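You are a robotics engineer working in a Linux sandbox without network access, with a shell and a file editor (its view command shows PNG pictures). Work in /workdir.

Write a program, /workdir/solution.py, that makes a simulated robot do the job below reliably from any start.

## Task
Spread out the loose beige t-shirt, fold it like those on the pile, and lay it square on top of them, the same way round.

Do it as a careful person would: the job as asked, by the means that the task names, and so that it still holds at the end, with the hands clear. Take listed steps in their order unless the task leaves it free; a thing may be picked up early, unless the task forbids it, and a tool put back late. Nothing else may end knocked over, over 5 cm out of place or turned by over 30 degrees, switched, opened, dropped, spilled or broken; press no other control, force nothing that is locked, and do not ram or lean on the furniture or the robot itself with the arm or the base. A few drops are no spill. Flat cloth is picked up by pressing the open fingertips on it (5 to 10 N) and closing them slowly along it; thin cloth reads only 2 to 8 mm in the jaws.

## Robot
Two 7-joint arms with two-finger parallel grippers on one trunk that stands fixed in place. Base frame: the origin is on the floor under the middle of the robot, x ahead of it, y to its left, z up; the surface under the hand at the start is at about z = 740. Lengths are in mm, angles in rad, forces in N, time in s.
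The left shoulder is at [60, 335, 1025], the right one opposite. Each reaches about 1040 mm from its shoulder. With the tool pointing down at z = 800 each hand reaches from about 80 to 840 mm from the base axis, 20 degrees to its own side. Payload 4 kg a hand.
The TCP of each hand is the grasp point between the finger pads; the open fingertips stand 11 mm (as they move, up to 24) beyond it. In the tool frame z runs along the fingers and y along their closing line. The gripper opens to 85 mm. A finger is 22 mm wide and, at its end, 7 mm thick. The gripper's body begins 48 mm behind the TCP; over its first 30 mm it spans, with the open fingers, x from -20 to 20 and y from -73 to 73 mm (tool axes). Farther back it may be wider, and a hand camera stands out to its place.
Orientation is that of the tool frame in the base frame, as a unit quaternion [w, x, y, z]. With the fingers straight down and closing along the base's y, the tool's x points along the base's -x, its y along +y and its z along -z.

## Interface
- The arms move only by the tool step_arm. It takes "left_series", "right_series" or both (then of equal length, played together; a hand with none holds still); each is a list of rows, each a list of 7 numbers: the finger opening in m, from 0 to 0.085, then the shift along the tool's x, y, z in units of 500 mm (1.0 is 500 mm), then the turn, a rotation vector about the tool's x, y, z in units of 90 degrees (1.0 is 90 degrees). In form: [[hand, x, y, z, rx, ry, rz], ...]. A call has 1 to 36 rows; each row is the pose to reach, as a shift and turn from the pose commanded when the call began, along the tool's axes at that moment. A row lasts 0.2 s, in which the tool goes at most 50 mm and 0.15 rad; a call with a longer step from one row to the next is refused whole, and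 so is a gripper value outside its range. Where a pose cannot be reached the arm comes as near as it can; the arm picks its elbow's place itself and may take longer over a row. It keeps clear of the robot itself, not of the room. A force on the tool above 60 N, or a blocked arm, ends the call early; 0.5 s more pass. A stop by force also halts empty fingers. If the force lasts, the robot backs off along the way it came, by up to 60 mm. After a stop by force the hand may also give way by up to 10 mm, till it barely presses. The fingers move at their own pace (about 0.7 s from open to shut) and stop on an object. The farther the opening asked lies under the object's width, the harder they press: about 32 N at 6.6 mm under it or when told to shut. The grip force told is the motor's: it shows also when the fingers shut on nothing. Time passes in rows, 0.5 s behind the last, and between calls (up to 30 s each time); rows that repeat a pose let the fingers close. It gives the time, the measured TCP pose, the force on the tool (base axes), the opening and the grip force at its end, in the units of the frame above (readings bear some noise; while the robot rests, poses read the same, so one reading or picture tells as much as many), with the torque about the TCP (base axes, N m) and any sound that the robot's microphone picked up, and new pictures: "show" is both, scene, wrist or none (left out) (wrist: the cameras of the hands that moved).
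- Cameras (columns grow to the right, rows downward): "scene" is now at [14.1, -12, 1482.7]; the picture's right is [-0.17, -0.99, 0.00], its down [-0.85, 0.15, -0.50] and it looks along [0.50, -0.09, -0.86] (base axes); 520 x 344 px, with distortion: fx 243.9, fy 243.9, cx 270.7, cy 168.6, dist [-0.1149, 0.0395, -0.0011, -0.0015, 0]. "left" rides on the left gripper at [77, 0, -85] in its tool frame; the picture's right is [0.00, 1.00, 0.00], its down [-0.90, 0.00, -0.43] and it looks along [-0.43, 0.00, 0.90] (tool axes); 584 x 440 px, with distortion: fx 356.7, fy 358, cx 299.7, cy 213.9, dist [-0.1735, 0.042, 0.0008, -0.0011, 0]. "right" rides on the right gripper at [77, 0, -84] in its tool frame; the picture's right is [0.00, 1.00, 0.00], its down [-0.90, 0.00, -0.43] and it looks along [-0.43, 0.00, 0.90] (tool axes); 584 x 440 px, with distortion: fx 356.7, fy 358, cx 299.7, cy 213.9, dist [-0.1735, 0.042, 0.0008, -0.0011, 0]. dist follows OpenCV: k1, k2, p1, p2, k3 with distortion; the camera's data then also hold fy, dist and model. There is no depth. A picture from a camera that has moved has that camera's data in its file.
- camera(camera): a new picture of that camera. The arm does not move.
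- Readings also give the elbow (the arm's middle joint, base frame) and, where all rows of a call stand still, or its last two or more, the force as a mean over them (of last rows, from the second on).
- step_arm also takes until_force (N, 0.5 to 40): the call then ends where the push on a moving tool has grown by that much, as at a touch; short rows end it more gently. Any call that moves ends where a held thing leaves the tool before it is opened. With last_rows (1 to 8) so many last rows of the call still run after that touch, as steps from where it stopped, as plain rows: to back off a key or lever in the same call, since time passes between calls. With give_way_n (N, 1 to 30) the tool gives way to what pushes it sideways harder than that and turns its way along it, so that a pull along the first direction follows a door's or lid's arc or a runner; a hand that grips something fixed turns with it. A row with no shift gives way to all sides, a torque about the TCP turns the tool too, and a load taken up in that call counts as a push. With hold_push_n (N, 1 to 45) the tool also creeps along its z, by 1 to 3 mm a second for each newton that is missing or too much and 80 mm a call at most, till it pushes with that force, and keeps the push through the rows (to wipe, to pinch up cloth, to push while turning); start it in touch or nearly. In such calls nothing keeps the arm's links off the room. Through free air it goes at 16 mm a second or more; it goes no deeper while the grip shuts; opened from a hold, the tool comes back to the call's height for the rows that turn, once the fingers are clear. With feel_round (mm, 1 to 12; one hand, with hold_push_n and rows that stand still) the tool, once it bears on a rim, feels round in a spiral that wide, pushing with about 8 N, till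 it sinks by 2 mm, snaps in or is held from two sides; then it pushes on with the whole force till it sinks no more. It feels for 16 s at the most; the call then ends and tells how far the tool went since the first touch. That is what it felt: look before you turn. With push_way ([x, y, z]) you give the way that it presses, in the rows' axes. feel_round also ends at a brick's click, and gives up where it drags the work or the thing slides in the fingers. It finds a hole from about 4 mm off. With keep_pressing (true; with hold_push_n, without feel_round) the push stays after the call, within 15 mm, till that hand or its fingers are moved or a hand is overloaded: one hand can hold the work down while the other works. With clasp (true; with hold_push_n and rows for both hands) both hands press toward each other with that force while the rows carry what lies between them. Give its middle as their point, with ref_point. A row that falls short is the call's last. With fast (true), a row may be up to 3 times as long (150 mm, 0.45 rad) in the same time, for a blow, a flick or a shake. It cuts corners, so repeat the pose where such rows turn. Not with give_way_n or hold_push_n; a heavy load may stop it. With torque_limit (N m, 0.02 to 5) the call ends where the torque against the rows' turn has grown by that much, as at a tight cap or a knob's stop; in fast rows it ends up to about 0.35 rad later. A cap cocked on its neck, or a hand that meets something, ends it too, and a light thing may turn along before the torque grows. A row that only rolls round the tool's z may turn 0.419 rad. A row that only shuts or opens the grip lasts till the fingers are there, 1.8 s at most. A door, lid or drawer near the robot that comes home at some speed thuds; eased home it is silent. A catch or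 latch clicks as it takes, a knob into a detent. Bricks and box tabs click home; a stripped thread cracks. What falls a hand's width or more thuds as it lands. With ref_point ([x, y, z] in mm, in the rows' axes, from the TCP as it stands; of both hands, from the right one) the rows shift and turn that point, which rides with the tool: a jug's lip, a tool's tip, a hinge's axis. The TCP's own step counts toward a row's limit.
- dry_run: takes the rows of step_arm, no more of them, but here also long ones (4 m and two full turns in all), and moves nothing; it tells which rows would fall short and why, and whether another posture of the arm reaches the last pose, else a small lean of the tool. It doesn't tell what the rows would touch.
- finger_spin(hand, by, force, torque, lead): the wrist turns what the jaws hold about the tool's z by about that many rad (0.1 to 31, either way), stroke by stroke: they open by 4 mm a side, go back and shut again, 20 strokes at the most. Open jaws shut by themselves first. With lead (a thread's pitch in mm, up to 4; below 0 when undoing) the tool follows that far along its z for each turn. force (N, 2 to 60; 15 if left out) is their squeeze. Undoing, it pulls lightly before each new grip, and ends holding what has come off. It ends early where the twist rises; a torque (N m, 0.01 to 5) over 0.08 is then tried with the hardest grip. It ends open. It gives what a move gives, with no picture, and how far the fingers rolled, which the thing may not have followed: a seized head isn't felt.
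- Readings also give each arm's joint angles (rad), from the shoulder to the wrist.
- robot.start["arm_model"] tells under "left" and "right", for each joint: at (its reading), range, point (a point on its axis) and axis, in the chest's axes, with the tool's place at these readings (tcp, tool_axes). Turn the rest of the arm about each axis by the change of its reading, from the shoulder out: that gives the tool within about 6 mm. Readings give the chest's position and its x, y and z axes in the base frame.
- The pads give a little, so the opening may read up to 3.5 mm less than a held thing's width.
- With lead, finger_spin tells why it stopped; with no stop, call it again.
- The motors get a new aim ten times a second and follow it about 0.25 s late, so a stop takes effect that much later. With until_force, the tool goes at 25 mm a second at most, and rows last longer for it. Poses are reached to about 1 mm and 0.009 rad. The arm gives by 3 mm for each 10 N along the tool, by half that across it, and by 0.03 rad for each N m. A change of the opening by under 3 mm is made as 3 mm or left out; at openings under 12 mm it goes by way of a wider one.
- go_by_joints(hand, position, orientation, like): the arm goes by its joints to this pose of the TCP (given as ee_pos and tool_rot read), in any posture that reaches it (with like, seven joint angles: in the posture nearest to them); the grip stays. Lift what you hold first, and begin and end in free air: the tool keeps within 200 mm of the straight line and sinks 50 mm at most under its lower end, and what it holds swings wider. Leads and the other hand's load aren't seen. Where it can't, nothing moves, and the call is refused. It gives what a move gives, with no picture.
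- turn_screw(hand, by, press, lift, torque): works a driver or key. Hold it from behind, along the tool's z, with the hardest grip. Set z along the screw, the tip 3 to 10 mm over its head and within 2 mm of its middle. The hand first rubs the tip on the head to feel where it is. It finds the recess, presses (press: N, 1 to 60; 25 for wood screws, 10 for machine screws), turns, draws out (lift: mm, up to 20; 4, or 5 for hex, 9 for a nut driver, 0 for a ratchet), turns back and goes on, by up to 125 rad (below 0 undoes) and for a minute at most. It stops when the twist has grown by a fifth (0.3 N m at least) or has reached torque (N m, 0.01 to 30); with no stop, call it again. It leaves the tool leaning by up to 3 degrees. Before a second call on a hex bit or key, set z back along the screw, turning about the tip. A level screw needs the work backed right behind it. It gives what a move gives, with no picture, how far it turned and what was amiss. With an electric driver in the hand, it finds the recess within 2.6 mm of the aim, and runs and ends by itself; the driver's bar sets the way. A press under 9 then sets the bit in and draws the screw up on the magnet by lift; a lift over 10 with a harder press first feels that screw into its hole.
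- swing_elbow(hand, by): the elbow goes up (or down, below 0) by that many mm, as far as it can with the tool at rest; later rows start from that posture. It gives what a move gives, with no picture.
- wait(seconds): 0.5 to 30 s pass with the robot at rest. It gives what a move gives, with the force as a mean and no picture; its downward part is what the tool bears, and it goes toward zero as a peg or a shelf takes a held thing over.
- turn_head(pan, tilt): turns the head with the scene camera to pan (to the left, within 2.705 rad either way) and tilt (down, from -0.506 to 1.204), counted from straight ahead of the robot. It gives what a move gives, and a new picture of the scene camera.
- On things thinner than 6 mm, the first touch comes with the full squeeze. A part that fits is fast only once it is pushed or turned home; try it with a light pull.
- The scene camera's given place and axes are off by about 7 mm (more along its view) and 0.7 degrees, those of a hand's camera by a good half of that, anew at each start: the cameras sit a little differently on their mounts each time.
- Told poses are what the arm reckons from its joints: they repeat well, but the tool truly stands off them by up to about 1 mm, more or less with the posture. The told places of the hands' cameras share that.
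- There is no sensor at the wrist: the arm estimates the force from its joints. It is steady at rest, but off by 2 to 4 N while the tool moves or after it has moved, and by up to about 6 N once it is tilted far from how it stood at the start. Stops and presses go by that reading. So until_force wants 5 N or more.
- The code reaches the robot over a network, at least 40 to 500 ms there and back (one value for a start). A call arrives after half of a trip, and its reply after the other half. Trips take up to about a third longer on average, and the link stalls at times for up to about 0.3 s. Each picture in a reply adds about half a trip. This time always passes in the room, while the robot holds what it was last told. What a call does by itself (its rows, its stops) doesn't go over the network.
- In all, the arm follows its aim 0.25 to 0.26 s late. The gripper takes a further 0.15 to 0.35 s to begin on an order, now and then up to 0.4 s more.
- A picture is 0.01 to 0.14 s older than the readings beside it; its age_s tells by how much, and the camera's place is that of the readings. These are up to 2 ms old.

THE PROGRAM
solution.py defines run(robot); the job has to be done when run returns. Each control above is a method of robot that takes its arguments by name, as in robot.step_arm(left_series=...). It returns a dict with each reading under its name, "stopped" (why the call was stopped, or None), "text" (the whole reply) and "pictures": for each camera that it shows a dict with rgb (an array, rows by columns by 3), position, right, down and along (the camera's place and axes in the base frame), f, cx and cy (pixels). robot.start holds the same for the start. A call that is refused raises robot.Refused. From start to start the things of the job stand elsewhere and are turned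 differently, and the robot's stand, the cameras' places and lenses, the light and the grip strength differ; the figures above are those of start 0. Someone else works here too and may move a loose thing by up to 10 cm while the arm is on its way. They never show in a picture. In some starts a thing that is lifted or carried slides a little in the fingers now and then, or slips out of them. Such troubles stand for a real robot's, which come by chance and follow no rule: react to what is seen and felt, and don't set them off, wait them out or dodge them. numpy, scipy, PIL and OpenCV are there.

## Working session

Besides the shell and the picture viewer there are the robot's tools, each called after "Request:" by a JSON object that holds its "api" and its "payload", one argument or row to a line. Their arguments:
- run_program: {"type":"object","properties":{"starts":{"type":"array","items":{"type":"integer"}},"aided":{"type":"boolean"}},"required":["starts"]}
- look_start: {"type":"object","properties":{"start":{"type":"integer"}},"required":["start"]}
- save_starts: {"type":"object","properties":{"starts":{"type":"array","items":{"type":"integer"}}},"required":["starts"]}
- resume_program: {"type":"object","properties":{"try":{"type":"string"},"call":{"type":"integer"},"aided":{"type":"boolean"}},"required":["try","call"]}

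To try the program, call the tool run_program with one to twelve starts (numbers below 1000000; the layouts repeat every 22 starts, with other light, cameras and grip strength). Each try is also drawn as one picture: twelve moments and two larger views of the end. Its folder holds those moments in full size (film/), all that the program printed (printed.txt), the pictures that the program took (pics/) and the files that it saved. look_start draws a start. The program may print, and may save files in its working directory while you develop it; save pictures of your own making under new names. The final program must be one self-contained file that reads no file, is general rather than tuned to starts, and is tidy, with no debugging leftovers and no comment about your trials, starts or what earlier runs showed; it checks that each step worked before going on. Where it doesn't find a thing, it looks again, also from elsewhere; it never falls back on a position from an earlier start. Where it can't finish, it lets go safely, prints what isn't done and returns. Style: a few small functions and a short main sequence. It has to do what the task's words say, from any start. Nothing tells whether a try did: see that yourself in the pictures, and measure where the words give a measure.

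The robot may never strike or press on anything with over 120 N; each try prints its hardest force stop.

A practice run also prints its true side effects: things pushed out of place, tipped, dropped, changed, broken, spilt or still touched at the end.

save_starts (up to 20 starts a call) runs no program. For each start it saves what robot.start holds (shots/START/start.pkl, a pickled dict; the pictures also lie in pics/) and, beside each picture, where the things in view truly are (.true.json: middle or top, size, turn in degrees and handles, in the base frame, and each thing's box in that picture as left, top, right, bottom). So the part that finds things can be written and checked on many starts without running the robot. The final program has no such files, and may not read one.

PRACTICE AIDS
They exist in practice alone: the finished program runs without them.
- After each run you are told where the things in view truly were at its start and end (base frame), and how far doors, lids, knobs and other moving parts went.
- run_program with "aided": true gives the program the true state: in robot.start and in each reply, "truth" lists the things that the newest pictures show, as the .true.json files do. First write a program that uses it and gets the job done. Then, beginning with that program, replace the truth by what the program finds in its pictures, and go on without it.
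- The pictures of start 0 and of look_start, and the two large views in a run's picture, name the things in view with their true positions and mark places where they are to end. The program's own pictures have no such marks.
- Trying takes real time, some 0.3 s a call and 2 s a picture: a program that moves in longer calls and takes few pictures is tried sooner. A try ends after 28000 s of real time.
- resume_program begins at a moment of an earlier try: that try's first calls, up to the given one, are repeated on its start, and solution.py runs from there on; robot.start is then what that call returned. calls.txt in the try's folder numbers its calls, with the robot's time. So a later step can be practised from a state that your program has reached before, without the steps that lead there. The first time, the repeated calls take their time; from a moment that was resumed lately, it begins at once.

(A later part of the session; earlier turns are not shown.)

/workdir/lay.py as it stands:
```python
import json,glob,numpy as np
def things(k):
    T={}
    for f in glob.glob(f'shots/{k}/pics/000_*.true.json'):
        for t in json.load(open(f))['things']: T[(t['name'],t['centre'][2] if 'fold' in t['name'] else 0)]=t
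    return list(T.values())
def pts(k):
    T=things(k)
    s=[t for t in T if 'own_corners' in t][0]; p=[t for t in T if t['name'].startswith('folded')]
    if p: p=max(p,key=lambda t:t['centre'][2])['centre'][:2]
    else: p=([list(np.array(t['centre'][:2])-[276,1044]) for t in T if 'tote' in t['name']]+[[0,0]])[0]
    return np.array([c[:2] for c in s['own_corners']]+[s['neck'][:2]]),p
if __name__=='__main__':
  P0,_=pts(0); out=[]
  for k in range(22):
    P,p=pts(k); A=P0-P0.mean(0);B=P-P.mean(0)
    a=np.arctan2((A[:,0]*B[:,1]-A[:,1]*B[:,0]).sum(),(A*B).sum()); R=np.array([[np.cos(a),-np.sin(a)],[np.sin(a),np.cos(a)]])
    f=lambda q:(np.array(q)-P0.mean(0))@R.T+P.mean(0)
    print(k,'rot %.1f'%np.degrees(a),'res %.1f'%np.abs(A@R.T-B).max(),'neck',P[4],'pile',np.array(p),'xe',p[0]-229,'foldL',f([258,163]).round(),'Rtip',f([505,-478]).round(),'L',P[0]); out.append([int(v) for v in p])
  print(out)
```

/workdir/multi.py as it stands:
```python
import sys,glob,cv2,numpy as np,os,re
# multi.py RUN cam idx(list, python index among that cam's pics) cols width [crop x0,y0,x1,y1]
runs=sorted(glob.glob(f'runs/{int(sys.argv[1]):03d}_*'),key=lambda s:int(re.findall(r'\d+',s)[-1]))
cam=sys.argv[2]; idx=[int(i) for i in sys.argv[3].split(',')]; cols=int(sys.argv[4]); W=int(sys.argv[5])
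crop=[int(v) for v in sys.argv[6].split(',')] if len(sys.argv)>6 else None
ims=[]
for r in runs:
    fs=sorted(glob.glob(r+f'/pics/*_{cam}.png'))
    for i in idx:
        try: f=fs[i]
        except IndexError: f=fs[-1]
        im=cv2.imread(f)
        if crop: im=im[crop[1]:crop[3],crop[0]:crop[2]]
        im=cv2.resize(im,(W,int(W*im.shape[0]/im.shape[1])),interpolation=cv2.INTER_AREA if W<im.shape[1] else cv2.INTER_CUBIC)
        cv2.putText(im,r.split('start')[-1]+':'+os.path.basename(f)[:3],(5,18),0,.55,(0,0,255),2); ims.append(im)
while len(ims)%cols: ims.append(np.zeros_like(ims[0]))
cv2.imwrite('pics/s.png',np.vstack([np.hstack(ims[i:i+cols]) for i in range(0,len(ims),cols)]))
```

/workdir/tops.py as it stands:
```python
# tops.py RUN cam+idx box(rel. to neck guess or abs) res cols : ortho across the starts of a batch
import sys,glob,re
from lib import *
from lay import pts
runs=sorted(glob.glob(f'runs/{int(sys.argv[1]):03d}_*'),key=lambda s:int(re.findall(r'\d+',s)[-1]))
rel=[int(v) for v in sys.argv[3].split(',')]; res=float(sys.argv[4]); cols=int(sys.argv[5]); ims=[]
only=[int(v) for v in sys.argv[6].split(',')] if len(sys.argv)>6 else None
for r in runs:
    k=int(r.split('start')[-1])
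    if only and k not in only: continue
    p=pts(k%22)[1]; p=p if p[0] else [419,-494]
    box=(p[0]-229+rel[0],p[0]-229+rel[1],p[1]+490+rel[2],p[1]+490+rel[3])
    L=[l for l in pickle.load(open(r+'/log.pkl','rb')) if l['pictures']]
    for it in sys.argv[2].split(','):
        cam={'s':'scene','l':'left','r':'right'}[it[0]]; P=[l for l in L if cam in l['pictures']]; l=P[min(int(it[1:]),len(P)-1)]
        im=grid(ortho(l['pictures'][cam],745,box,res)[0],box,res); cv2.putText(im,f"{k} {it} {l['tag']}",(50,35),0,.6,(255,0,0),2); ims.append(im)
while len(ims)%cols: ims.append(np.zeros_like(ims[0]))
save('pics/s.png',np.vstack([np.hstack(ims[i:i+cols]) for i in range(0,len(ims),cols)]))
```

Request:
{"api": "run_program", "payload": {
  "starts": [0,1,2,3,4,5,6,7,8,9,10,11],
  "aided": true
}}

```text
start 0: the program ran to its end; ended at 102 s after 36 calls; force stops 0; side effects: none; picture: runs/011_start0/film.png
truly, at the start (base frame, mm): beige t-shirt middle [467.0, -50.0, 745.0], its own corners (two of the hem, then the upper outer ends) [[486.0, 284.0, 748.0], [712.0, -157.0, 742.0], [431.0, -213.0, 752.0], [531.0, 272.0, 741.0]], the middle of its top edge [656.0, -93.0, 742.0], 54% lying open; folded beige t-shirt middle [469.0, -594.0, 769.0], turned -89.0 degrees; folded beige t-shirt middle [486.0, -589.0, 749.0], turned -91.0 degrees; blue laundry tote middle [745.0, 450.0, 782.0], turned 0.0 degrees
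truly, at the end (base frame, mm): beige t-shirt middle [458.0, -76.0, 755.0], its own corners (two of the hem, then the upper outer ends) [[174.0, 98.0, 720.0], [620.0, -8.0, 751.0], [762.0, -298.0, 753.0], [218.0, 99.0, 721.0]], the middle of its top edge [538.0, -18.0, 742.0], 31% lying open; folded beige t-shirt middle [469.0, -594.0, 769.0], turned -89.0 degrees; folded beige t-shirt middle [486.0, -589.0, 749.0], turned -91.0 degrees; blue laundry tote middle [745.0, 450.0, 782.0], turned 0.0 degrees

start 1: the program ran to its end; ended at 100 s after 37 calls; force stops 0; side effects: crew tee is still touched; picture: runs/011_start1/film.png
truly, at the start (base frame, mm): beige t-shirt middle [452.0, 79.0, 745.0], its own corners (two of the hem, then the upper outer ends) [[456.0, 414.0, 748.0], [702.0, -18.0, 742.0], [423.0, -85.0, 752.0], [502.0, 403.0, 741.0]], the middle of its top edge [643.0, 45.0, 742.0], 54% lying open; blue laundry tote middle [695.0, 600.0, 782.0], turned 0.0 degrees; folded beige t-shirt middle [419.0, -444.0, 769.0], turned -89.0 degrees; folded beige t-shirt middle [436.0, -439.0, 749.0], turned -91.0 degrees
truly, at the end (base frame, mm): beige t-shirt middle [356.0, 12.0, 750.0], its own corners (two of the hem, then the upper outer ends) [[155.0, 242.0, 769.0], [168.0, -207.0, 764.0], [674.0, -200.0, 763.0], [174.0, 235.0, 749.0]], the middle of its top edge [483.0, 79.0, 742.0], 55% lying open; folded beige t-shirt middle [388.0, -458.0, 769.0], turned -95.0 degrees; folded beige t-shirt middle [429.0, -444.0, 749.0], turned -92.0 degrees; blue laundry tote middle [695.0, 600.0, 782.0], turned 0.0 degrees

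start 2: the program ran to its end; ended at 104 s after 36 calls; force stops 0; side effects: crew tee is still touched; picture: runs/011_start2/film.png
truly, at the start (base frame, mm): beige t-shirt middle [466.0, 31.0, 745.0], its own corners (two of the hem, then the upper outer ends) [[445.0, 365.0, 748.0], [722.0, -46.0, 742.0], [449.0, -135.0, 752.0], [491.0, 358.0, 741.0]], the middle of its top edge [658.0, 11.0, 742.0], 54% lying open; folded beige t-shirt middle [419.0, -494.0, 769.0], turned -89.0 degrees
truly, at the end (base frame, mm): beige t-shirt middle [345.0, -28.0, 749.0], its own corners (two of the hem, then the upper outer ends) [[153.0, 193.0, 766.0], [163.0, -267.0, 771.0], [654.0, -245.0, 751.0], [169.0, 215.0, 747.0]], the middle of its top edge [452.0, 54.0, 742.0], 53% lying open; folded beige t-shirt middle [406.0, -499.0, 769.0], turned -91.0 degrees; blue laundry tote middle [695.0, 550.0, 782.0], turned 0.0 degrees; folded beige t-shirt middle [435.0, -490.0, 749.0], turned -92.0 degrees

start 3: the program ran to its end; ended at 94 s after 37 calls; force stops 0; side effects: none; picture: runs/011_start3/film.png
truly, at the start (base frame, mm): beige t-shirt middle [502.0, 20.0, 745.0], its own corners (two of the hem, then the upper outer ends) [[522.0, 354.0, 748.0], [747.0, -88.0, 742.0], [465.0, -143.0, 752.0], [567.0, 342.0, 741.0]], the middle of its top edge [691.0, -23.0, 742.0], 54% lying open; folded beige t-shirt middle [469.0, -494.0, 769.0], turned -89.0 degrees; folded beige t-shirt middle [486.0, -489.0, 749.0], turned -91.0 degrees
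truly, at the end (base frame, mm): beige t-shirt middle [446.0, 33.0, 753.0], its own corners (two of the hem, then the upper outer ends) [[178.0, 204.0, 697.0], [593.0, 100.0, 754.0], [733.0, -209.0, 748.0], [202.0, 213.0, 702.0]], the middle of its top edge [509.0, 84.0, 742.0], 31% lying open; folded beige t-shirt middle [469.0, -494.0, 769.0], turned -89.0 degrees; folded beige t-shirt middle [486.0, -489.0, 749.0], turned -91.0 degrees; blue laundry tote middle [745.0, 550.0, 782.0], turned 0.0 degrees

start 4: the program ran to its end; ended at 105 s after 36 calls; force stops 0; side effects: crew tee is still touched; picture: runs/011_start4/film.png
truly, at the start (base frame, mm): beige t-shirt middle [511.0, 1.0, 745.0], its own corners (two of the hem, then the upper outer ends) [[524.0, 335.0, 748.0], [759.0, -102.0, 742.0], [478.0, -163.0, 752.0], [570.0, 324.0, 741.0]], the middle of its top edge [701.0, -38.0, 742.0], 54% lying open; folded beige t-shirt middle [419.0, -494.0, 769.0], turned -89.0 degrees; folded beige t-shirt middle [436.0, -489.0, 749.0], turned -91.0 degrees
truly, at the end (base frame, mm): beige t-shirt middle [352.0, -30.0, 750.0], its own corners (two of the hem, then the upper outer ends) [[149.0, 200.0, 777.0], [166.0, -254.0, 772.0], [660.0, -257.0, 758.0], [174.0, 189.0, 741.0]], the middle of its top edge [482.0, 41.0, 742.0], 53% lying open; blue laundry tote middle [695.0, 550.0, 782.0], turned 0.0 degrees; folded beige t-shirt middle [387.0, -509.0, 769.0], turned -95.0 degrees; folded beige t-shirt middle [427.0, -496.0, 749.0], turned -93.0 degrees

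start 5: the program ran to its end; ended at 97 s after 37 calls; force stops 0; side effects: crew tee is still touched; picture: runs/011_start5/film.png
truly, at the start (base frame, mm): beige t-shirt middle [422.0, 51.0, 745.0], its own corners (two of the hem, then the upper outer ends) [[431.0, 385.0, 748.0], [670.0, -50.0, 742.0], [390.0, -114.0, 752.0], [477.0, 374.0, 741.0]], the middle of its top edge [612.0, 13.0, 742.0], 54% lying open
truly, at the end (base frame, mm): beige t-shirt middle [355.0, -26.0, 750.0], its own corners (two of the hem, then the upper outer ends) [[155.0, 201.0, 771.0], [166.0, -254.0, 765.0], [665.0, -265.0, 753.0], [178.0, 193.0, 752.0]], the middle of its top edge [486.0, 50.0, 742.0], 55% lying open; folded beige t-shirt middle [407.0, -499.0, 769.0], turned -91.0 degrees; blue laundry tote middle [695.0, 550.0, 782.0], turned 0.0 degrees; folded beige t-shirt middle [435.0, -489.0, 749.0], turned -91.0 degrees

start 6: the program ran to its end; ended at 93 s after 36 calls; force stops 2, the hardest at 60 N; side effects: crew tee is still touched; picture: runs/011_start6/film.png
truly, at the start (base frame, mm): beige t-shirt middle [465.0, 42.0, 745.0], its own corners (two of the hem, then the upper outer ends) [[479.0, 376.0, 748.0], [712.0, -62.0, 742.0], [432.0, -122.0, 752.0], [524.0, 364.0, 741.0]], the middle of its top edge [655.0, 2.0, 742.0], 54% lying open; folded beige t-shirt middle [419.0, -494.0, 769.0], turned -89.0 degrees; folded beige t-shirt middle [436.0, -489.0, 749.0], turned -91.0 degrees
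truly, at the end (base frame, mm): beige t-shirt middle [407.0, 27.0, 754.0], its own corners (two of the hem, then the upper outer ends) [[128.0, 213.0, 761.0], [578.0, 110.0, 751.0], [721.0, -188.0, 749.0], [170.0, 199.0, 743.0]], the middle of its top edge [506.0, 93.0, 742.0], 34% lying open; folded beige t-shirt middle [419.0, -494.0, 769.0], turned -89.0 degrees; blue laundry tote middle [695.0, 550.0, 782.0], turned 0.0 degrees; folded beige t-shirt middle [436.0, -489.0, 749.0], turned -91.0 degrees

start 7: the program ran to its end; ended at 107 s after 37 calls; force stops 0; side effects: crew tee is still touched; picture: runs/011_start7/film.png
truly, at the start (base frame, mm): beige t-shirt middle [485.0, 54.0, 745.0], its own corners (two of the hem, then the upper outer ends) [[532.0, 385.0, 748.0], [721.0, -74.0, 742.0], [436.0, -106.0, 752.0], [576.0, 369.0, 741.0]], the middle of its top edge [670.0, -5.0, 742.0], 54% lying open; folded beige t-shirt middle [419.0, -494.0, 769.0], turned -89.0 degrees; folded beige t-shirt middle [436.0, -489.0, 749.0], turned -91.0 degrees
truly, at the end (base frame, mm): beige t-shirt middle [348.0, -18.0, 750.0], its own corners (two of the hem, then the upper outer ends) [[164.0, 217.0, 764.0], [163.0, -247.0, 757.0], [647.0, -240.0, 762.0], [178.0, 220.0, 749.0]], the middle of its top edge [481.0, 61.0, 742.0], 55% lying open; blue laundry tote middle [695.0, 550.0, 782.0], turned 0.0 degrees; folded beige t-shirt middle [382.0, -514.0, 769.0], turned -95.0 degrees; folded beige t-shirt middle [421.0, -501.0, 749.0], turned -93.0 degrees

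start 8: the program ran to its end; ended at 106 s after 36 calls; force stops 0; side effects: crew tee is still touched; picture: runs/011_start8/film.png
truly, at the start (base frame, mm): beige t-shirt middle [439.0, 9.0, 745.0], its own corners (two of the hem, then the upper outer ends) [[472.0, 342.0, 748.0], [680.0, -109.0, 742.0], [396.0, -152.0, 752.0], [517.0, 327.0, 741.0]], the middle of its top edge [626.0, -42.0, 742.0], 54% lying open; folded beige t-shirt middle [419.0, -494.0, 769.0], turned -89.0 degrees; folded beige t-shirt middle [436.0, -489.0, 749.0], turned -91.0 degrees
truly, at the end (base frame, mm): beige t-shirt middle [334.0, -25.0, 750.0], its own corners (two of the hem, then the upper outer ends) [[152.0, 194.0, 777.0], [167.0, -255.0, 751.0], [639.0, -243.0, 761.0], [156.0, 205.0, 750.0]], the middle of its top edge [464.0, 60.0, 742.0], 54% lying open; blue laundry tote middle [695.0, 550.0, 782.0], turned 0.0 degrees; folded beige t-shirt middle [396.0, -503.0, 769.0], turned -93.0 degrees; folded beige t-shirt middle [435.0, -489.0, 749.0], turned -91.0 degrees

start 9: the program ran to its end; ended at 98 s after 37 calls; force stops 2, the hardest at 60 N; side effects: crew tee is still touched; picture: runs/011_start9/film.png
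truly, at the start (base frame, mm): beige t-shirt middle [461.0, 156.0, 745.0], its own corners (two of the hem, then the upper outer ends) [[478.0, 490.0, 748.0], [707.0, 50.0, 742.0], [426.0, -7.0, 752.0], [523.0, 478.0, 741.0]], the middle of its top edge [650.0, 114.0, 742.0], 54% lying open; blue laundry tote middle [695.0, 650.0, 782.0], turned 0.0 degrees; folded beige t-shirt middle [419.0, -394.0, 769.0], turned -89.0 degrees; folded beige t-shirt middle [436.0, -389.0, 749.0], turned -91.0 degrees
truly, at the end (base frame, mm): beige t-shirt middle [411.0, 128.0, 754.0], its own corners (two of the hem, then the upper outer ends) [[145.0, 314.0, 769.0], [582.0, 196.0, 743.0], [700.0, -131.0, 749.0], [181.0, 304.0, 753.0]], the middle of its top edge [505.0, 185.0, 742.0], 32% lying open; folded beige t-shirt middle [419.0, -394.0, 769.0], turned -89.0 degrees; folded beige t-shirt middle [436.0, -389.0, 749.0], turned -91.0 degrees; blue laundry tote middle [695.0, 650.0, 782.0], turned 0.0 degrees

start 10: the program ran to its end; ended at 90 s after 36 calls; force stops 0; side effects: crew tee is still touched; picture: runs/011_start10/film.png
truly, at the start (base frame, mm): beige t-shirt middle [464.0, 48.0, 745.0], its own corners (two of the hem, then the upper outer ends) [[535.0, 375.0, 748.0], [689.0, -97.0, 742.0], [402.0, -107.0, 752.0], [578.0, 355.0, 741.0]], the middle of its top edge [644.0, -24.0, 742.0], 54% lying open; folded beige t-shirt middle [419.0, -494.0, 769.0], turned -89.0 degrees; folded beige t-shirt middle [436.0, -489.0, 749.0], turned -91.0 degrees; blue laundry tote middle [695.0, 550.0, 782.0], turned 0.0 degrees
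truly, at the end (base frame, mm): beige t-shirt middle [346.0, -75.0, 751.0], its own corners (two of the hem, then the upper outer ends) [[65.0, 46.0, 753.0], [278.0, -316.0, 760.0], [640.0, -261.0, 761.0], [109.0, 79.0, 748.0]], the middle of its top edge [455.0, 36.0, 742.0], 48% lying open; blue laundry tote middle [695.0, 550.0, 782.0], turned 0.0 degrees; folded beige t-shirt middle [384.0, -509.0, 769.0], turned -95.0 degrees; folded beige t-shirt middle [426.0, -497.0, 749.0], turned -93.0 degrees

start 11: the program ran to its end; ended at 111 s after 37 calls; force stops 0; side effects: none; picture: runs/011_start11/film.png
truly, at the start (base frame, mm): beige t-shirt middle [466.0, -101.0, 745.0], its own corners (two of the hem, then the upper outer ends) [[487.0, 233.0, 748.0], [711.0, -210.0, 742.0], [429.0, -264.0, 752.0], [532.0, 220.0, 741.0]], the middle of its top edge [655.0, -145.0, 742.0], 54% lying open; folded beige t-shirt middle [469.0, -594.0, 769.0], turned -89.0 degrees; folded beige t-shirt middle [486.0, -589.0, 749.0], turned -91.0 degrees
truly, at the end (base frame, mm): beige t-shirt middle [381.0, -139.0, 737.0], its own corners (two of the hem, then the upper outer ends) [[225.0, 64.0, 616.0], [225.0, -401.0, 626.0], [692.0, -357.0, 758.0], [223.0, 88.0, 696.0]], the middle of its top edge [512.0, -41.0, 742.0], 46% lying open; folded beige t-shirt middle [454.0, -600.0, 769.0], turned -92.0 degrees; folded beige t-shirt middle [485.0, -589.0, 749.0], turned -92.0 degrees; blue laundry tote middle [745.0, 450.0, 782.0], turned 0.0 degrees
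```

```bash
cd /workdir; for k in 0 1 2 3 4 5 6 7 8 9 10 11; do echo "== $k $(grep -h VARIANT runs/011_start$k/log.txt) $(grep -h slid\  runs/011_start$k/log.txt)"; grep -hE "stopped|reach|self" runs/011_start$k/log.txt | sed 's/real=[0-9]* //;s/F\[[^]]*\]//g' | cut -c1-230; done; cut -c1-150 runs/011_start1/log.txt | sed -n 20,36p; python multi.py 11 left -2 4 390; cp pics/s.png pics/s1.png;  python tops.py 11 s2 230,720,-470,30 1.3 4
```

```text
== 0 VARIANT 0 0 2.5 0 slid [17. -3.] [0. 0. 0.]
[21] slack t=64.6 l:[692, 193, 805]  g50.0 r:[893, -182, 776]  g0.0 stopped in row 4 (right hand): the held thing left the tool; the commanded pose is now the measured one
== 1 VARIANT 1 1 2.5 0 slid [12.  9.] [ 0. -1.  0.]
[34] sweep t=93.0 l:[154, 248, 775]  g40.5 r:[149, -201, 771]  g40.0  left hand out of reach, approached as far as the arm can: row 1 (row 1: the arm would meet the robot's body; short by 8.0 mm and 0.0 rad)
== 2 VARIANT 2 0 5 0 slid [ 28. -18.] [-1. -1.  2.]
[33] sweep t=95.1 l:[157, 202, 772]  g40.0 r:[148, -252, 772]  g40.0  left hand out of reach, approached as far as the arm can: row 1 (row 1: the arm would meet the robot's body; short by 8.0 mm and 0.0 rad)
== 3 VARIANT 0 1 5 0 slid [ 42. -30.] [-1. -1.  2.]
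[21] slack t=58.4 l:[694, 295, 805]  g50.0 r:[889, -90, 777]  g0.0 stopped in row 4 (right hand): the held thing left the tool; the commanded pose is now the measured one
== 4 VARIANT 1 0 2.5 0 slid [2. 3.] [-2.  1.  0.]
[33] sweep t=96.0 l:[158, 199, 770]  g40.5 r:[147, -252, 772]  g40.0  left hand out of reach, approached as far as the arm can: row 1 (row 1: the arm would meet the robot's body; short by 11.0 mm and 0.0 rad)
== 5 VARIANT 2 1 2.5 0 slid [ 3. -3.] [0. 0. 1.]
[34] sweep t=89.5 l:[158, 202, 771]  g40.8 r:[147, -248, 772]  g39.6  left hand out of reach, approached as far as the arm can: row 1 (row 1: the arm would meet the robot's body; short by 11.0 mm and 0.0 rad)
== 6 VARIANT 0 0 5 1 slid [-22.  31.] [-19.  29.   0.]
[18] over t=51.5 l:[638, 295, 815]  g49.5 r:[857, -130, 814]  g50.1 stopped in row 13 (right hand): the force on the tool passed its limit at 60 N (the readings are from after the stop); the commanded pose is now the measured one 
[19] down t=53.1 l:[639, 297, 816]  g49.5 r:[860, -128, 803]  g49.5 stopped in row 4 (right hand): the force on the tool passed its limit at 60 N (the readings are from after the stop); the commanded pose is now the measured one s
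[33] sweep t=85.5 l:[156, 205, 773]  g40.8 r:[157, -248, 773]  g39.9  left hand out of reach, approached as far as the arm can: row 1 (row 1: the arm would meet the robot's body; short by 8.0 mm and 0.0 rad) right hand out of reac
== 7 VARIANT 1 1 5 1 slid [14. -6.] [-1.  0.  0.]
[34] sweep t=98.9 l:[158, 221, 771]  g40.0 r:[154, -232, 772]  g39.6  left hand out of reach, approached as far as the arm can: row 1 (row 1: the arm would meet the robot's body; short by 7.0 mm and 0.0 rad) right hand out of reac
== 8 VARIANT 2 0 2.5 1 slid [ 21. -18.] [ 0. -1.  0.]
[33] sweep t=97.0 l:[157, 206, 772]  g40.5 r:[156, -242, 773]  g40.0  left hand out of reach, approached as far as the arm can: row 1 (row 1: the arm would meet the robot's body; short by 10.0 mm and 0.0 rad) right hand out of rea
== 9 VARIANT 0 1 2.5 1 slid [-1. -1.] [0. 0. 0.]
[18] over t=55.7 l:[644, 402, 816]  g49.7 r:[858, -27, 809]  g49.7 stopped in row 15 (right hand): the force on the tool passed its limit at 60 N (the readings are from after the stop); the commanded pose is now the measured one s
[19] down t=57.1 l:[644, 402, 815]  g49.7 r:[859, -20, 794]  g49.1 stopped in row 4 (right hand): the force on the tool passed its limit at 60 N (the readings are from after the stop); the commanded pose is now the measured one st
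[34] sweep t=91.5 l:[157, 311, 773]  g40.5 r:[160, -142, 771]  g40.0  left hand out of reach, approached as far as the arm can: row 1 (row 1: the arm would meet the robot's body; short by 7.0 mm and 0.0 rad) right hand out of reac
== 10 VARIANT 1 0 5 1 slid [28. -5.] [-1. -1.  0.]
[33] sweep t=82.8 l:[158, 213, 770]  g40.8 r:[159, -241, 773]  g40.0  left hand out of reach, approached as far as the arm can: row 1 (row 1: the arm would meet the robot's body; short by 9.0 mm and 0.0 rad) right hand out of reac
== 11 VARIANT 2 1 5 1 slid [ 25. -15.] [ 0. -2.  2.]
[16] away t=50.3 real=5 l:[559, 479, 1117] F[-0.2, -1.1, 1.0] g40.5 r:[558, -480, 1119] F[0.2, -0.2, 1.6] g40.0 
   truth [[675.0, 384.0, 748.0], [877.0, -66.0, 742.0], [681.0, -335.0, 759.0], [719.0, 369.0, 741.0]] [819.0, -3.0, 742.0] 0.57 772.0 [[442.0, 275.0,
[18] over t=54.6 real=3 l:[657, 354, 806] F[-0.2, -0.2, -0.1] g50.4 r:[853, -64, 803] F[2.9, -0.3, 0.4] g49.9 
[19] down t=55.8 real=4 l:[657, 354, 806] F[-0.3, -0.2, 0.0] g50.4 r:[852, -61, 768] F[2.7, -1.0, 0.6] g49.9 
[20] pinch t=59.4 real=38 l:[657, 354, 806] F[-0.2, -0.2, 0.1] g50.4 r:[854, -58, 767] F[2.5, 1.8, 7.2] g3.3 
[21] slack t=61.4 real=25 l:[657, 354, 806] F[-0.3, -0.4, 0.2] g50.4 r:[806, -28, 769] F[3.9, -1.9, 3.7] g3.3 
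[22] anchor t=63.2 real=23 l:[657, 354, 806] F[-0.3, -0.1, 0.1] g50.4 r:[808, -27, 768] F[2.5, -2.3, 13.9] g3.3  right_still pressing with: 15.7
[23] grip t=64.5 real=16 l:[657, 354, 805] F[-0.4, -0.3, 0.1] g15.2 r:[808, -25, 768] F[3.0, -0.8, 13.9] g3.3  right_still pressing with: 15.7
[24] down t=66.1 real=21 l:[657, 354, 778] F[-1.1, 0.0, 0.0] g15.2 r:[809, -25, 768] F[2.0, -0.8, 15.3] g3.3  right_still pressing with: 15.7
[25] press t=67.7 real=21 l:[657, 354, 772] F[-0.4, -0.1, -0.5] g15.2 r:[809, -25, 768] F[3.3, -1.2, 14.8] g3.3  right_still pressing with: 15.7
[26] slide t=69.5 real=26 l:[637, 398, 767] F[0.4, -2.2, 1.7] g15.6 r:[809, -25, 768] F[3.4, -3.6, 13.7] g3.3  right_still pressing with: 15.7
[27] up t=71.4 real=25 l:[608, 399, 875] F[0.5, -0.3, -0.2] g50.4 r:[809, -24, 768] F[3.5, -1.9, 14.1] g3.3  right_still pressing with: 15.7
slid [12.  9.] [ 0. -1.  0.]
[28] over t=74.6 real=44 l:[682, 374, 804] F[0.8, 0.2, 0.4] g50.4 r:[809, -25, 768] F[0.4, 2.3, 16.0] g3.3  right_still pressing with: 15.7
[29] down t=75.8 real=19 l:[682, 374, 766] F[-0.4, 0.1, 1.7] g50.8 r:[809, -24, 768] F[3.3, -0.5, 15.9] g3.3  right_still pressing with: 15.7
[30] pinch t=82.5 real=136 l:[682, 372, 768] F[-1.9, -2.5, 8.4] g7.3 r:[809, -25, 768] F[3.7, -1.8, 14.8] g3.3  right_still pressing with: 15.7
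[31] peel t=84.3 real=35 l:[587, 338, 849] F[1.7, -0.8, 0.2] g6.4 r:[696, -83, 885] F[1.1, -0.2, 0.2] g3.3 
```

View /workdir/pics/s1.png

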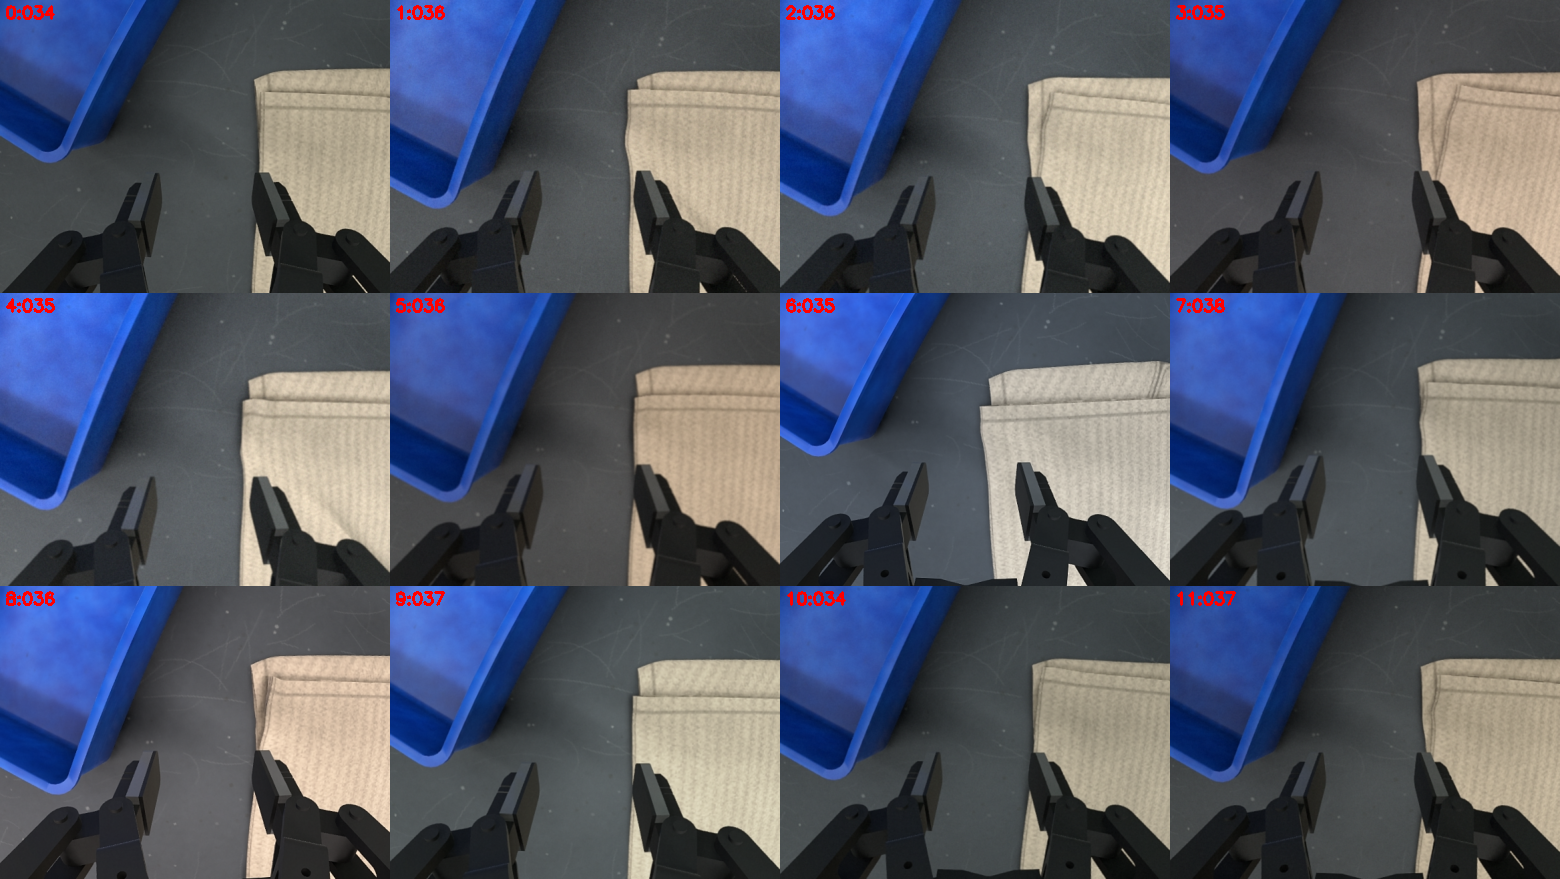

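View /workdir/pics/s.png

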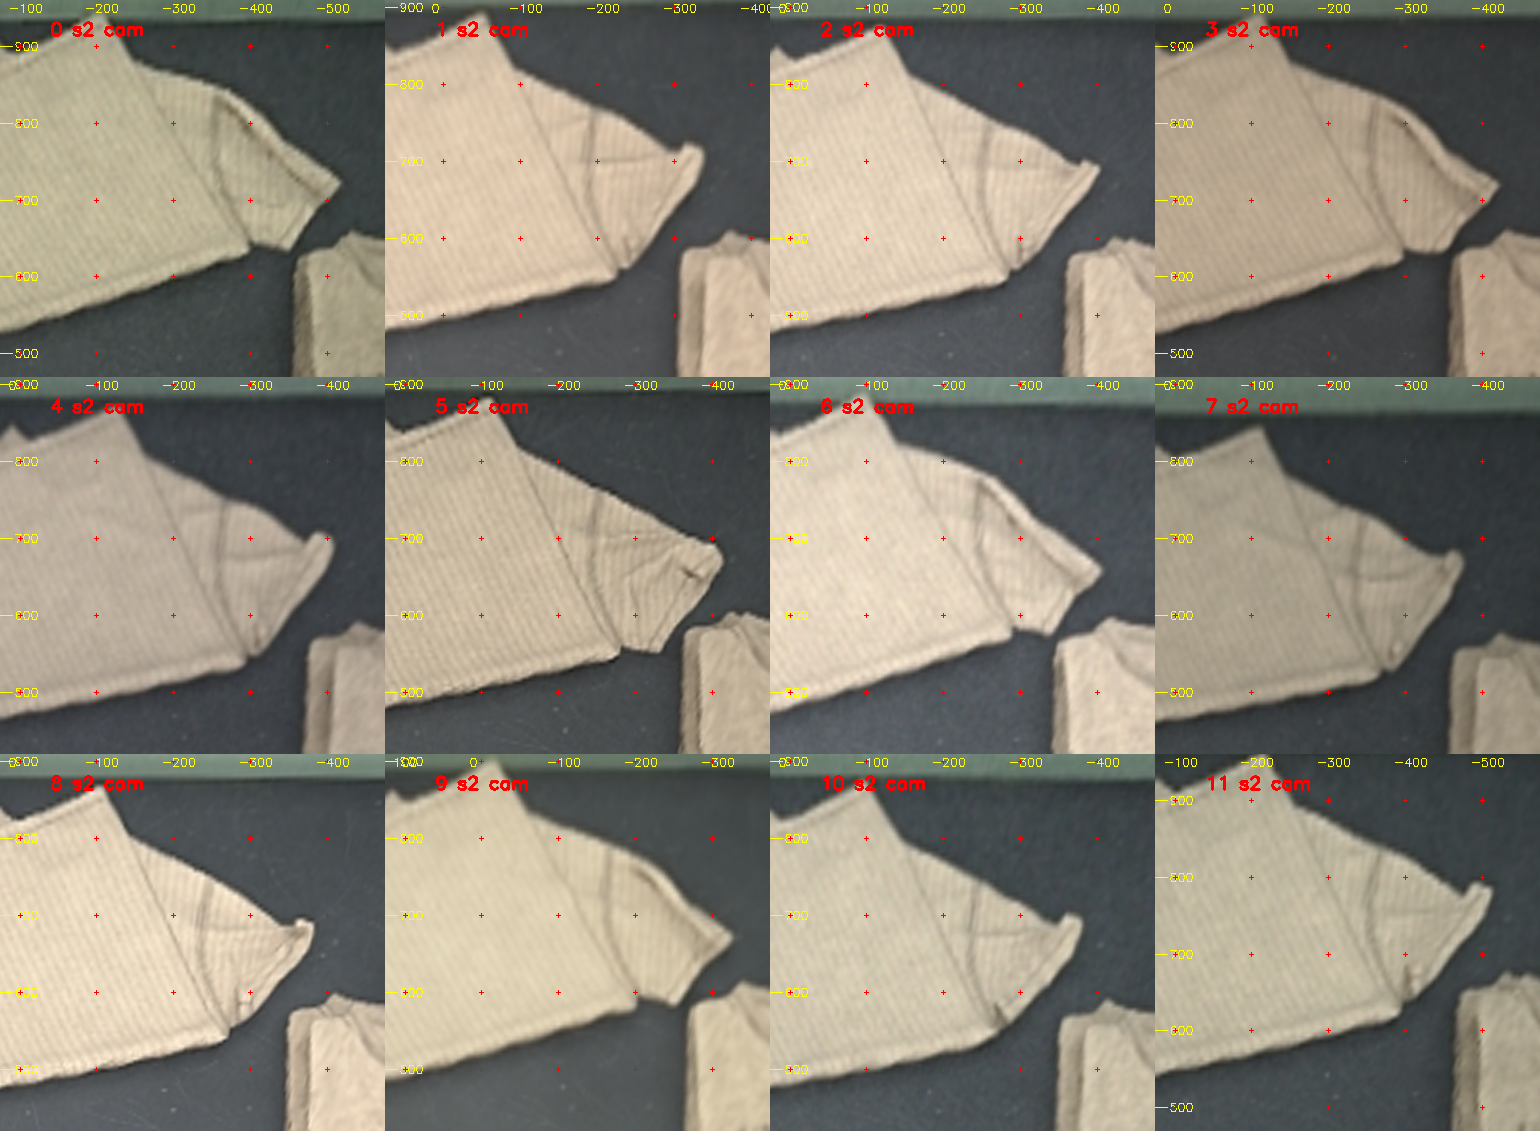

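```bash
cd /workdir && python tops.py 11 s-1 -110,260,-330,330 1.7 4; grep -h "over\|down" runs/011_start6/log.txt | tail -6 | cut -c1-330
```

```text
[11] down t=34.3 real=6 l:[564, 479, 1119] F[1.5, -0.4, -1.4] g39.6 r:[605, -182, 777] F[0.4, 1.5, 2.3] g39.6 
[18] over t=51.5 real=3 l:[638, 295, 815] F[-0.8, -3.0, -0.6] g49.5 r:[857, -130, 814] F[0.2, -1.8, -0.7] g50.1 stopped in row 13 (right hand): the force on the tool passed its limit at 60 N (the readings are from after the stop); the commanded pose is now the measured one stops so far: 1, the hardest at 60 N
[19] down t=53.1 real=1 l:[639, 297, 816] F[-0.2, -1.5, -0.6] g49.5 r:[860, -128, 803] F[-1.6, 1.5, 2.7] g49.5 stopped in row 4 (right hand): the force on the tool passed its limit at 60 N (the readings are from after the stop); the commanded pose is now the measured one stops so far: 2, the hardest at 60 N
[23] down t=62.2 real=4 l:[643, 288, 778] F[0.6, -1.0, 0.0] g14.7 r:[808, -99, 789] F[5.4, 0.8, 0.0] g0.0  stops so far: 2, the hardest at 60 N
[27] over t=70.2 real=3 l:[633, 332, 802] F[1.1, 0.0, -0.1] g50.4 r:[808, -99, 789] F[4.6, 1.7, -0.1] g0.0  stops so far: 2, the hardest at 60 N
[28] down t=71.4 real=6 l:[632, 332, 766] F[1.1, -1.1, -1.6] g50.4 r:[808, -99, 789] F[4.6, 1.7, 0.0] g0.0  stops so far: 2, the hardest at 60 N
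```

View /workdir/pics/s.png

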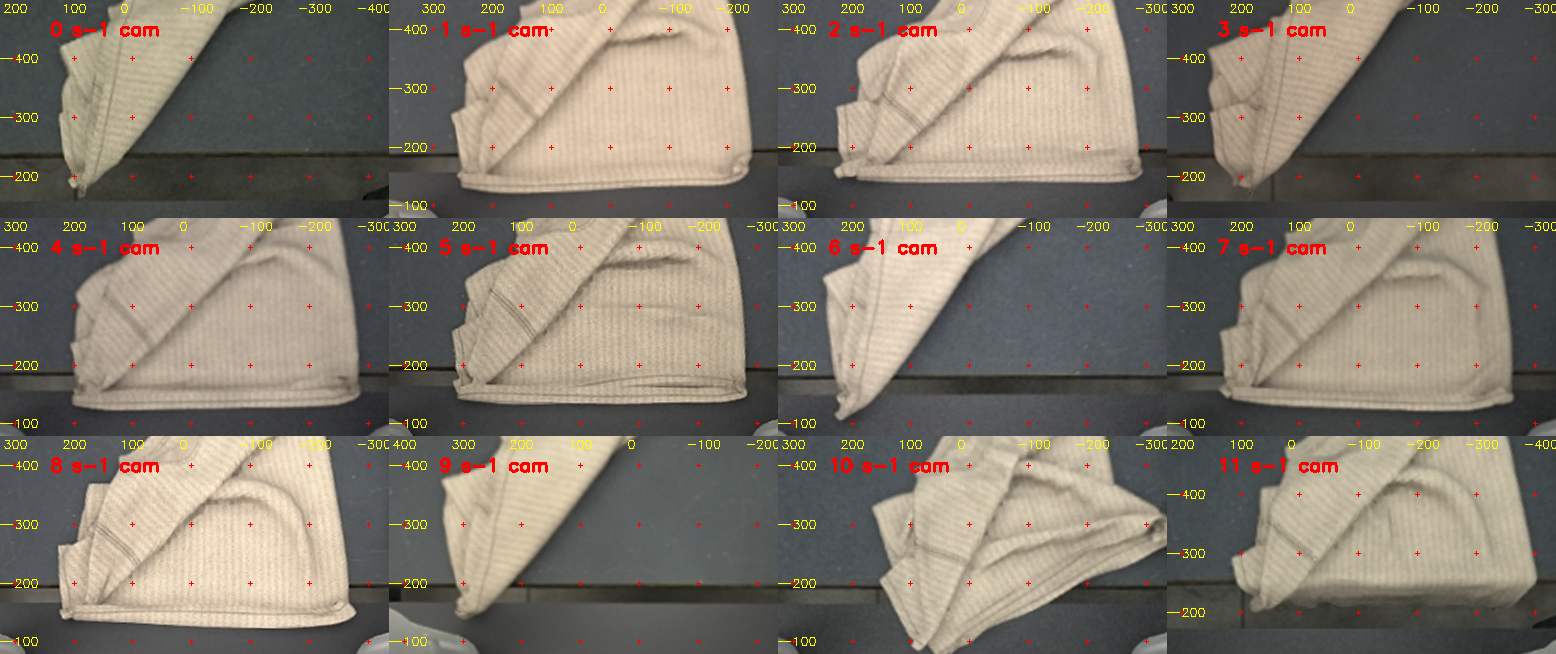

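View /workdir/runs/011_start4/film.png

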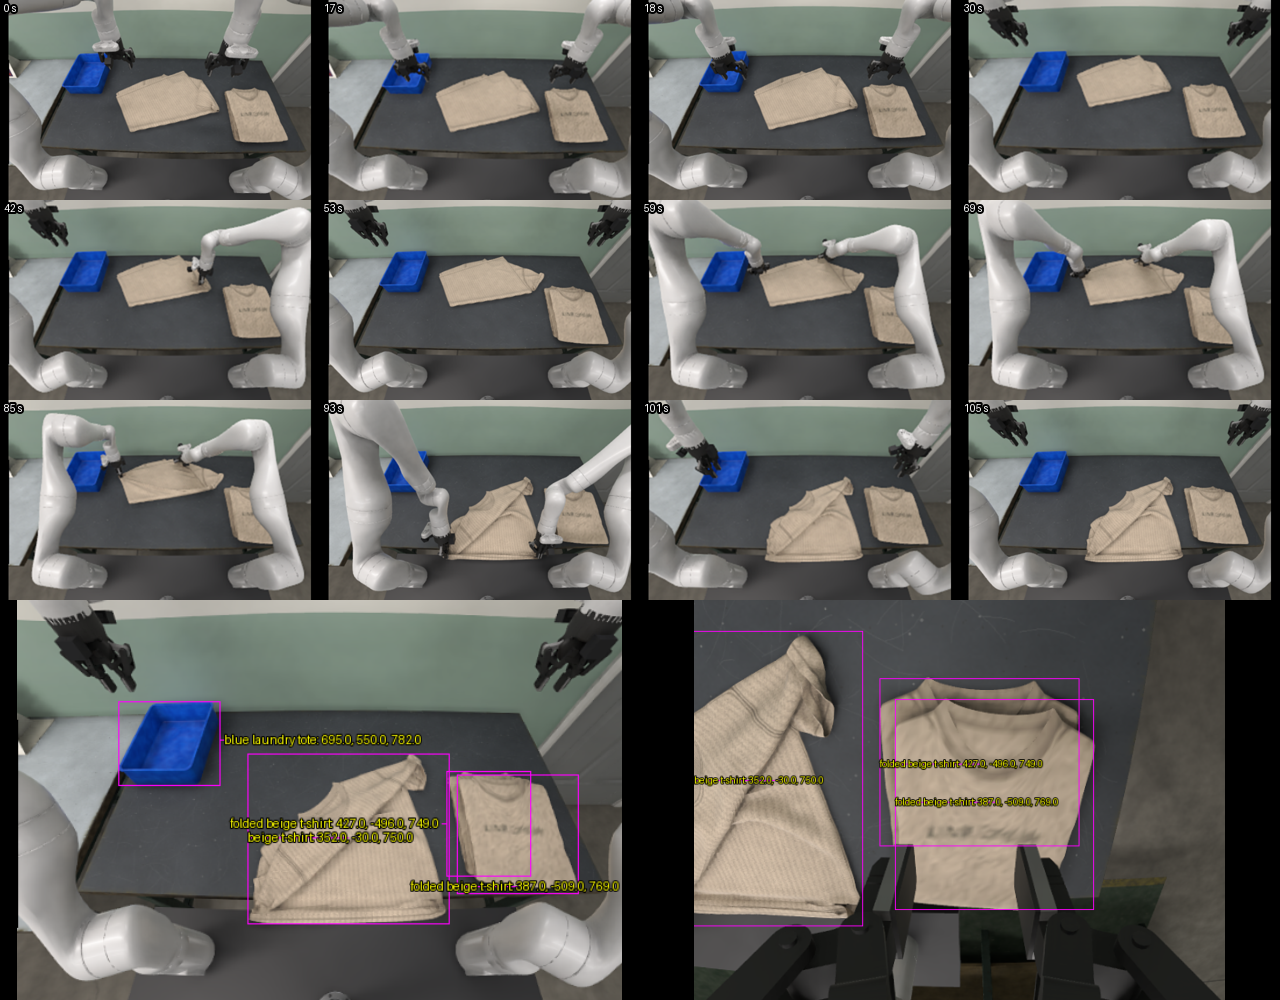

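```bash
cd /workdir && for k in 0 1 2 3 4 5 7 8 10 11; do echo "== $k R=$(grep -h truth runs/011_start$k/log.txt | sed -n 2p | cut -d']' -f2) $(grep -hE "light" runs/011_start$k/log.txt | sed 's/.*r:/r:/' | cut -c1-60) |  $(grep -hE "pinch" runs/011_start$k/log.txt | head -1| sed 's/.*r:/r:/' | cut -c1-60) | $(grep -hE "slack" runs/011_start$k/log.txt | sed 's/.*r:/r:/' | cut -c1-50)"; done; python multi.py 11 right -1 4 390
```

```text
== 0 R=, [948.0, -209.0, 742.0 r:[655, -281, 770] F[-0.1, 0.9, 2.1] g3.7  |  r:[928, -196, 766] F[-2.8, 1.8, 7.7] g1.5  | r:[893, -182, 776] F[2.3, -2.3, 0.0] g0.0 stopped 
== 1 R=, [877.0, -66.0, 742.0 r:[606, -157, 771] F[1.0, -1.1, 4.4] g4.0  |  r:[854, -58, 767] F[2.5, 1.8, 7.2] g3.3  | r:[806, -28, 769] F[3.9, -1.9, 3.7] g3.3 
== 2 R=, [879.0, -116.0, 742.0 r:[610, -179, 771] F[-0.4, 1.8, 4.1] g3.2  |  r:[856, -107, 767] F[-1.6, 3.3, 6.2] g3.6  | r:[808, -78, 771] F[-2.7, 1.4, 4.3] g3.6 
== 3 R=, [944.0, -112.0, 742.0 r:[654, -184, 770] F[-1.5, -3.0, 5.0] g4.8  |  r:[925, -108, 767] F[-5.6, 1.1, 7.1] g0.0  | r:[889, -90, 777] F[-1.2, -2.2, -1.3] g0.0 stopped
== 4 R=, [876.0, -120.0, 742.0 r:[604, -210, 770] F[-1.2, 0.6, 3.9] g4.1  |  r:[852, -110, 767] F[-3.2, 2.5, 7.6] g3.6  | r:[805, -82, 770] F[-1.6, -1.0, 5.5] g3.6 
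== 5 R=, [878.0, -109.0, 742.0 r:[609, -178, 770] F[-1.0, 0.9, 3.9] g2.9  |  r:[856, -102, 766] F[-0.5, 1.8, 5.4] g2.0  | r:[807, -72, 770] F[0.4, -0.1, 1.9] g2.0 
== 7 R=, [868.0, -117.0, 742.0 r:[597, -199, 771] F[-0.7, -1.2, 3.4] g4.0  |  r:[846, -110, 764] F[-4.1, 3.6, 8.6] g3.5  | r:[800, -80, 768] F[-2.1, -0.2, 3.4] g3.5 
== 8 R=, [876.0, -113.0, 742.0 r:[604, -179, 771] F[0.8, -0.3, 4.5] g3.2  |  r:[853, -107, 764] F[-2.0, 3.0, 8.7] g3.2  | r:[807, -77, 768] F[0.6, -0.5, 4.9] g3.2 
== 10 R=, [880.0, -112.0, 742.0 r:[602, -203, 771] F[0.9, -0.2, 5.6] g3.6  |  r:[858, -108, 765] F[-0.8, 2.2, 10.7] g3.6  | r:[810, -77, 767] F[1.0, 0.7, 4.8] g3.2 
== 11 R=, [931.0, -214.0, 742.0 r:[658, -284, 771] F[0.3, 1.4, 4.6] g3.5  |  r:[909, -210, 764] F[-3.0, 2.1, 8.4] g3.5  | r:[861, -179, 768] F[0.2, 2.4, 5.1] g3.5 
```

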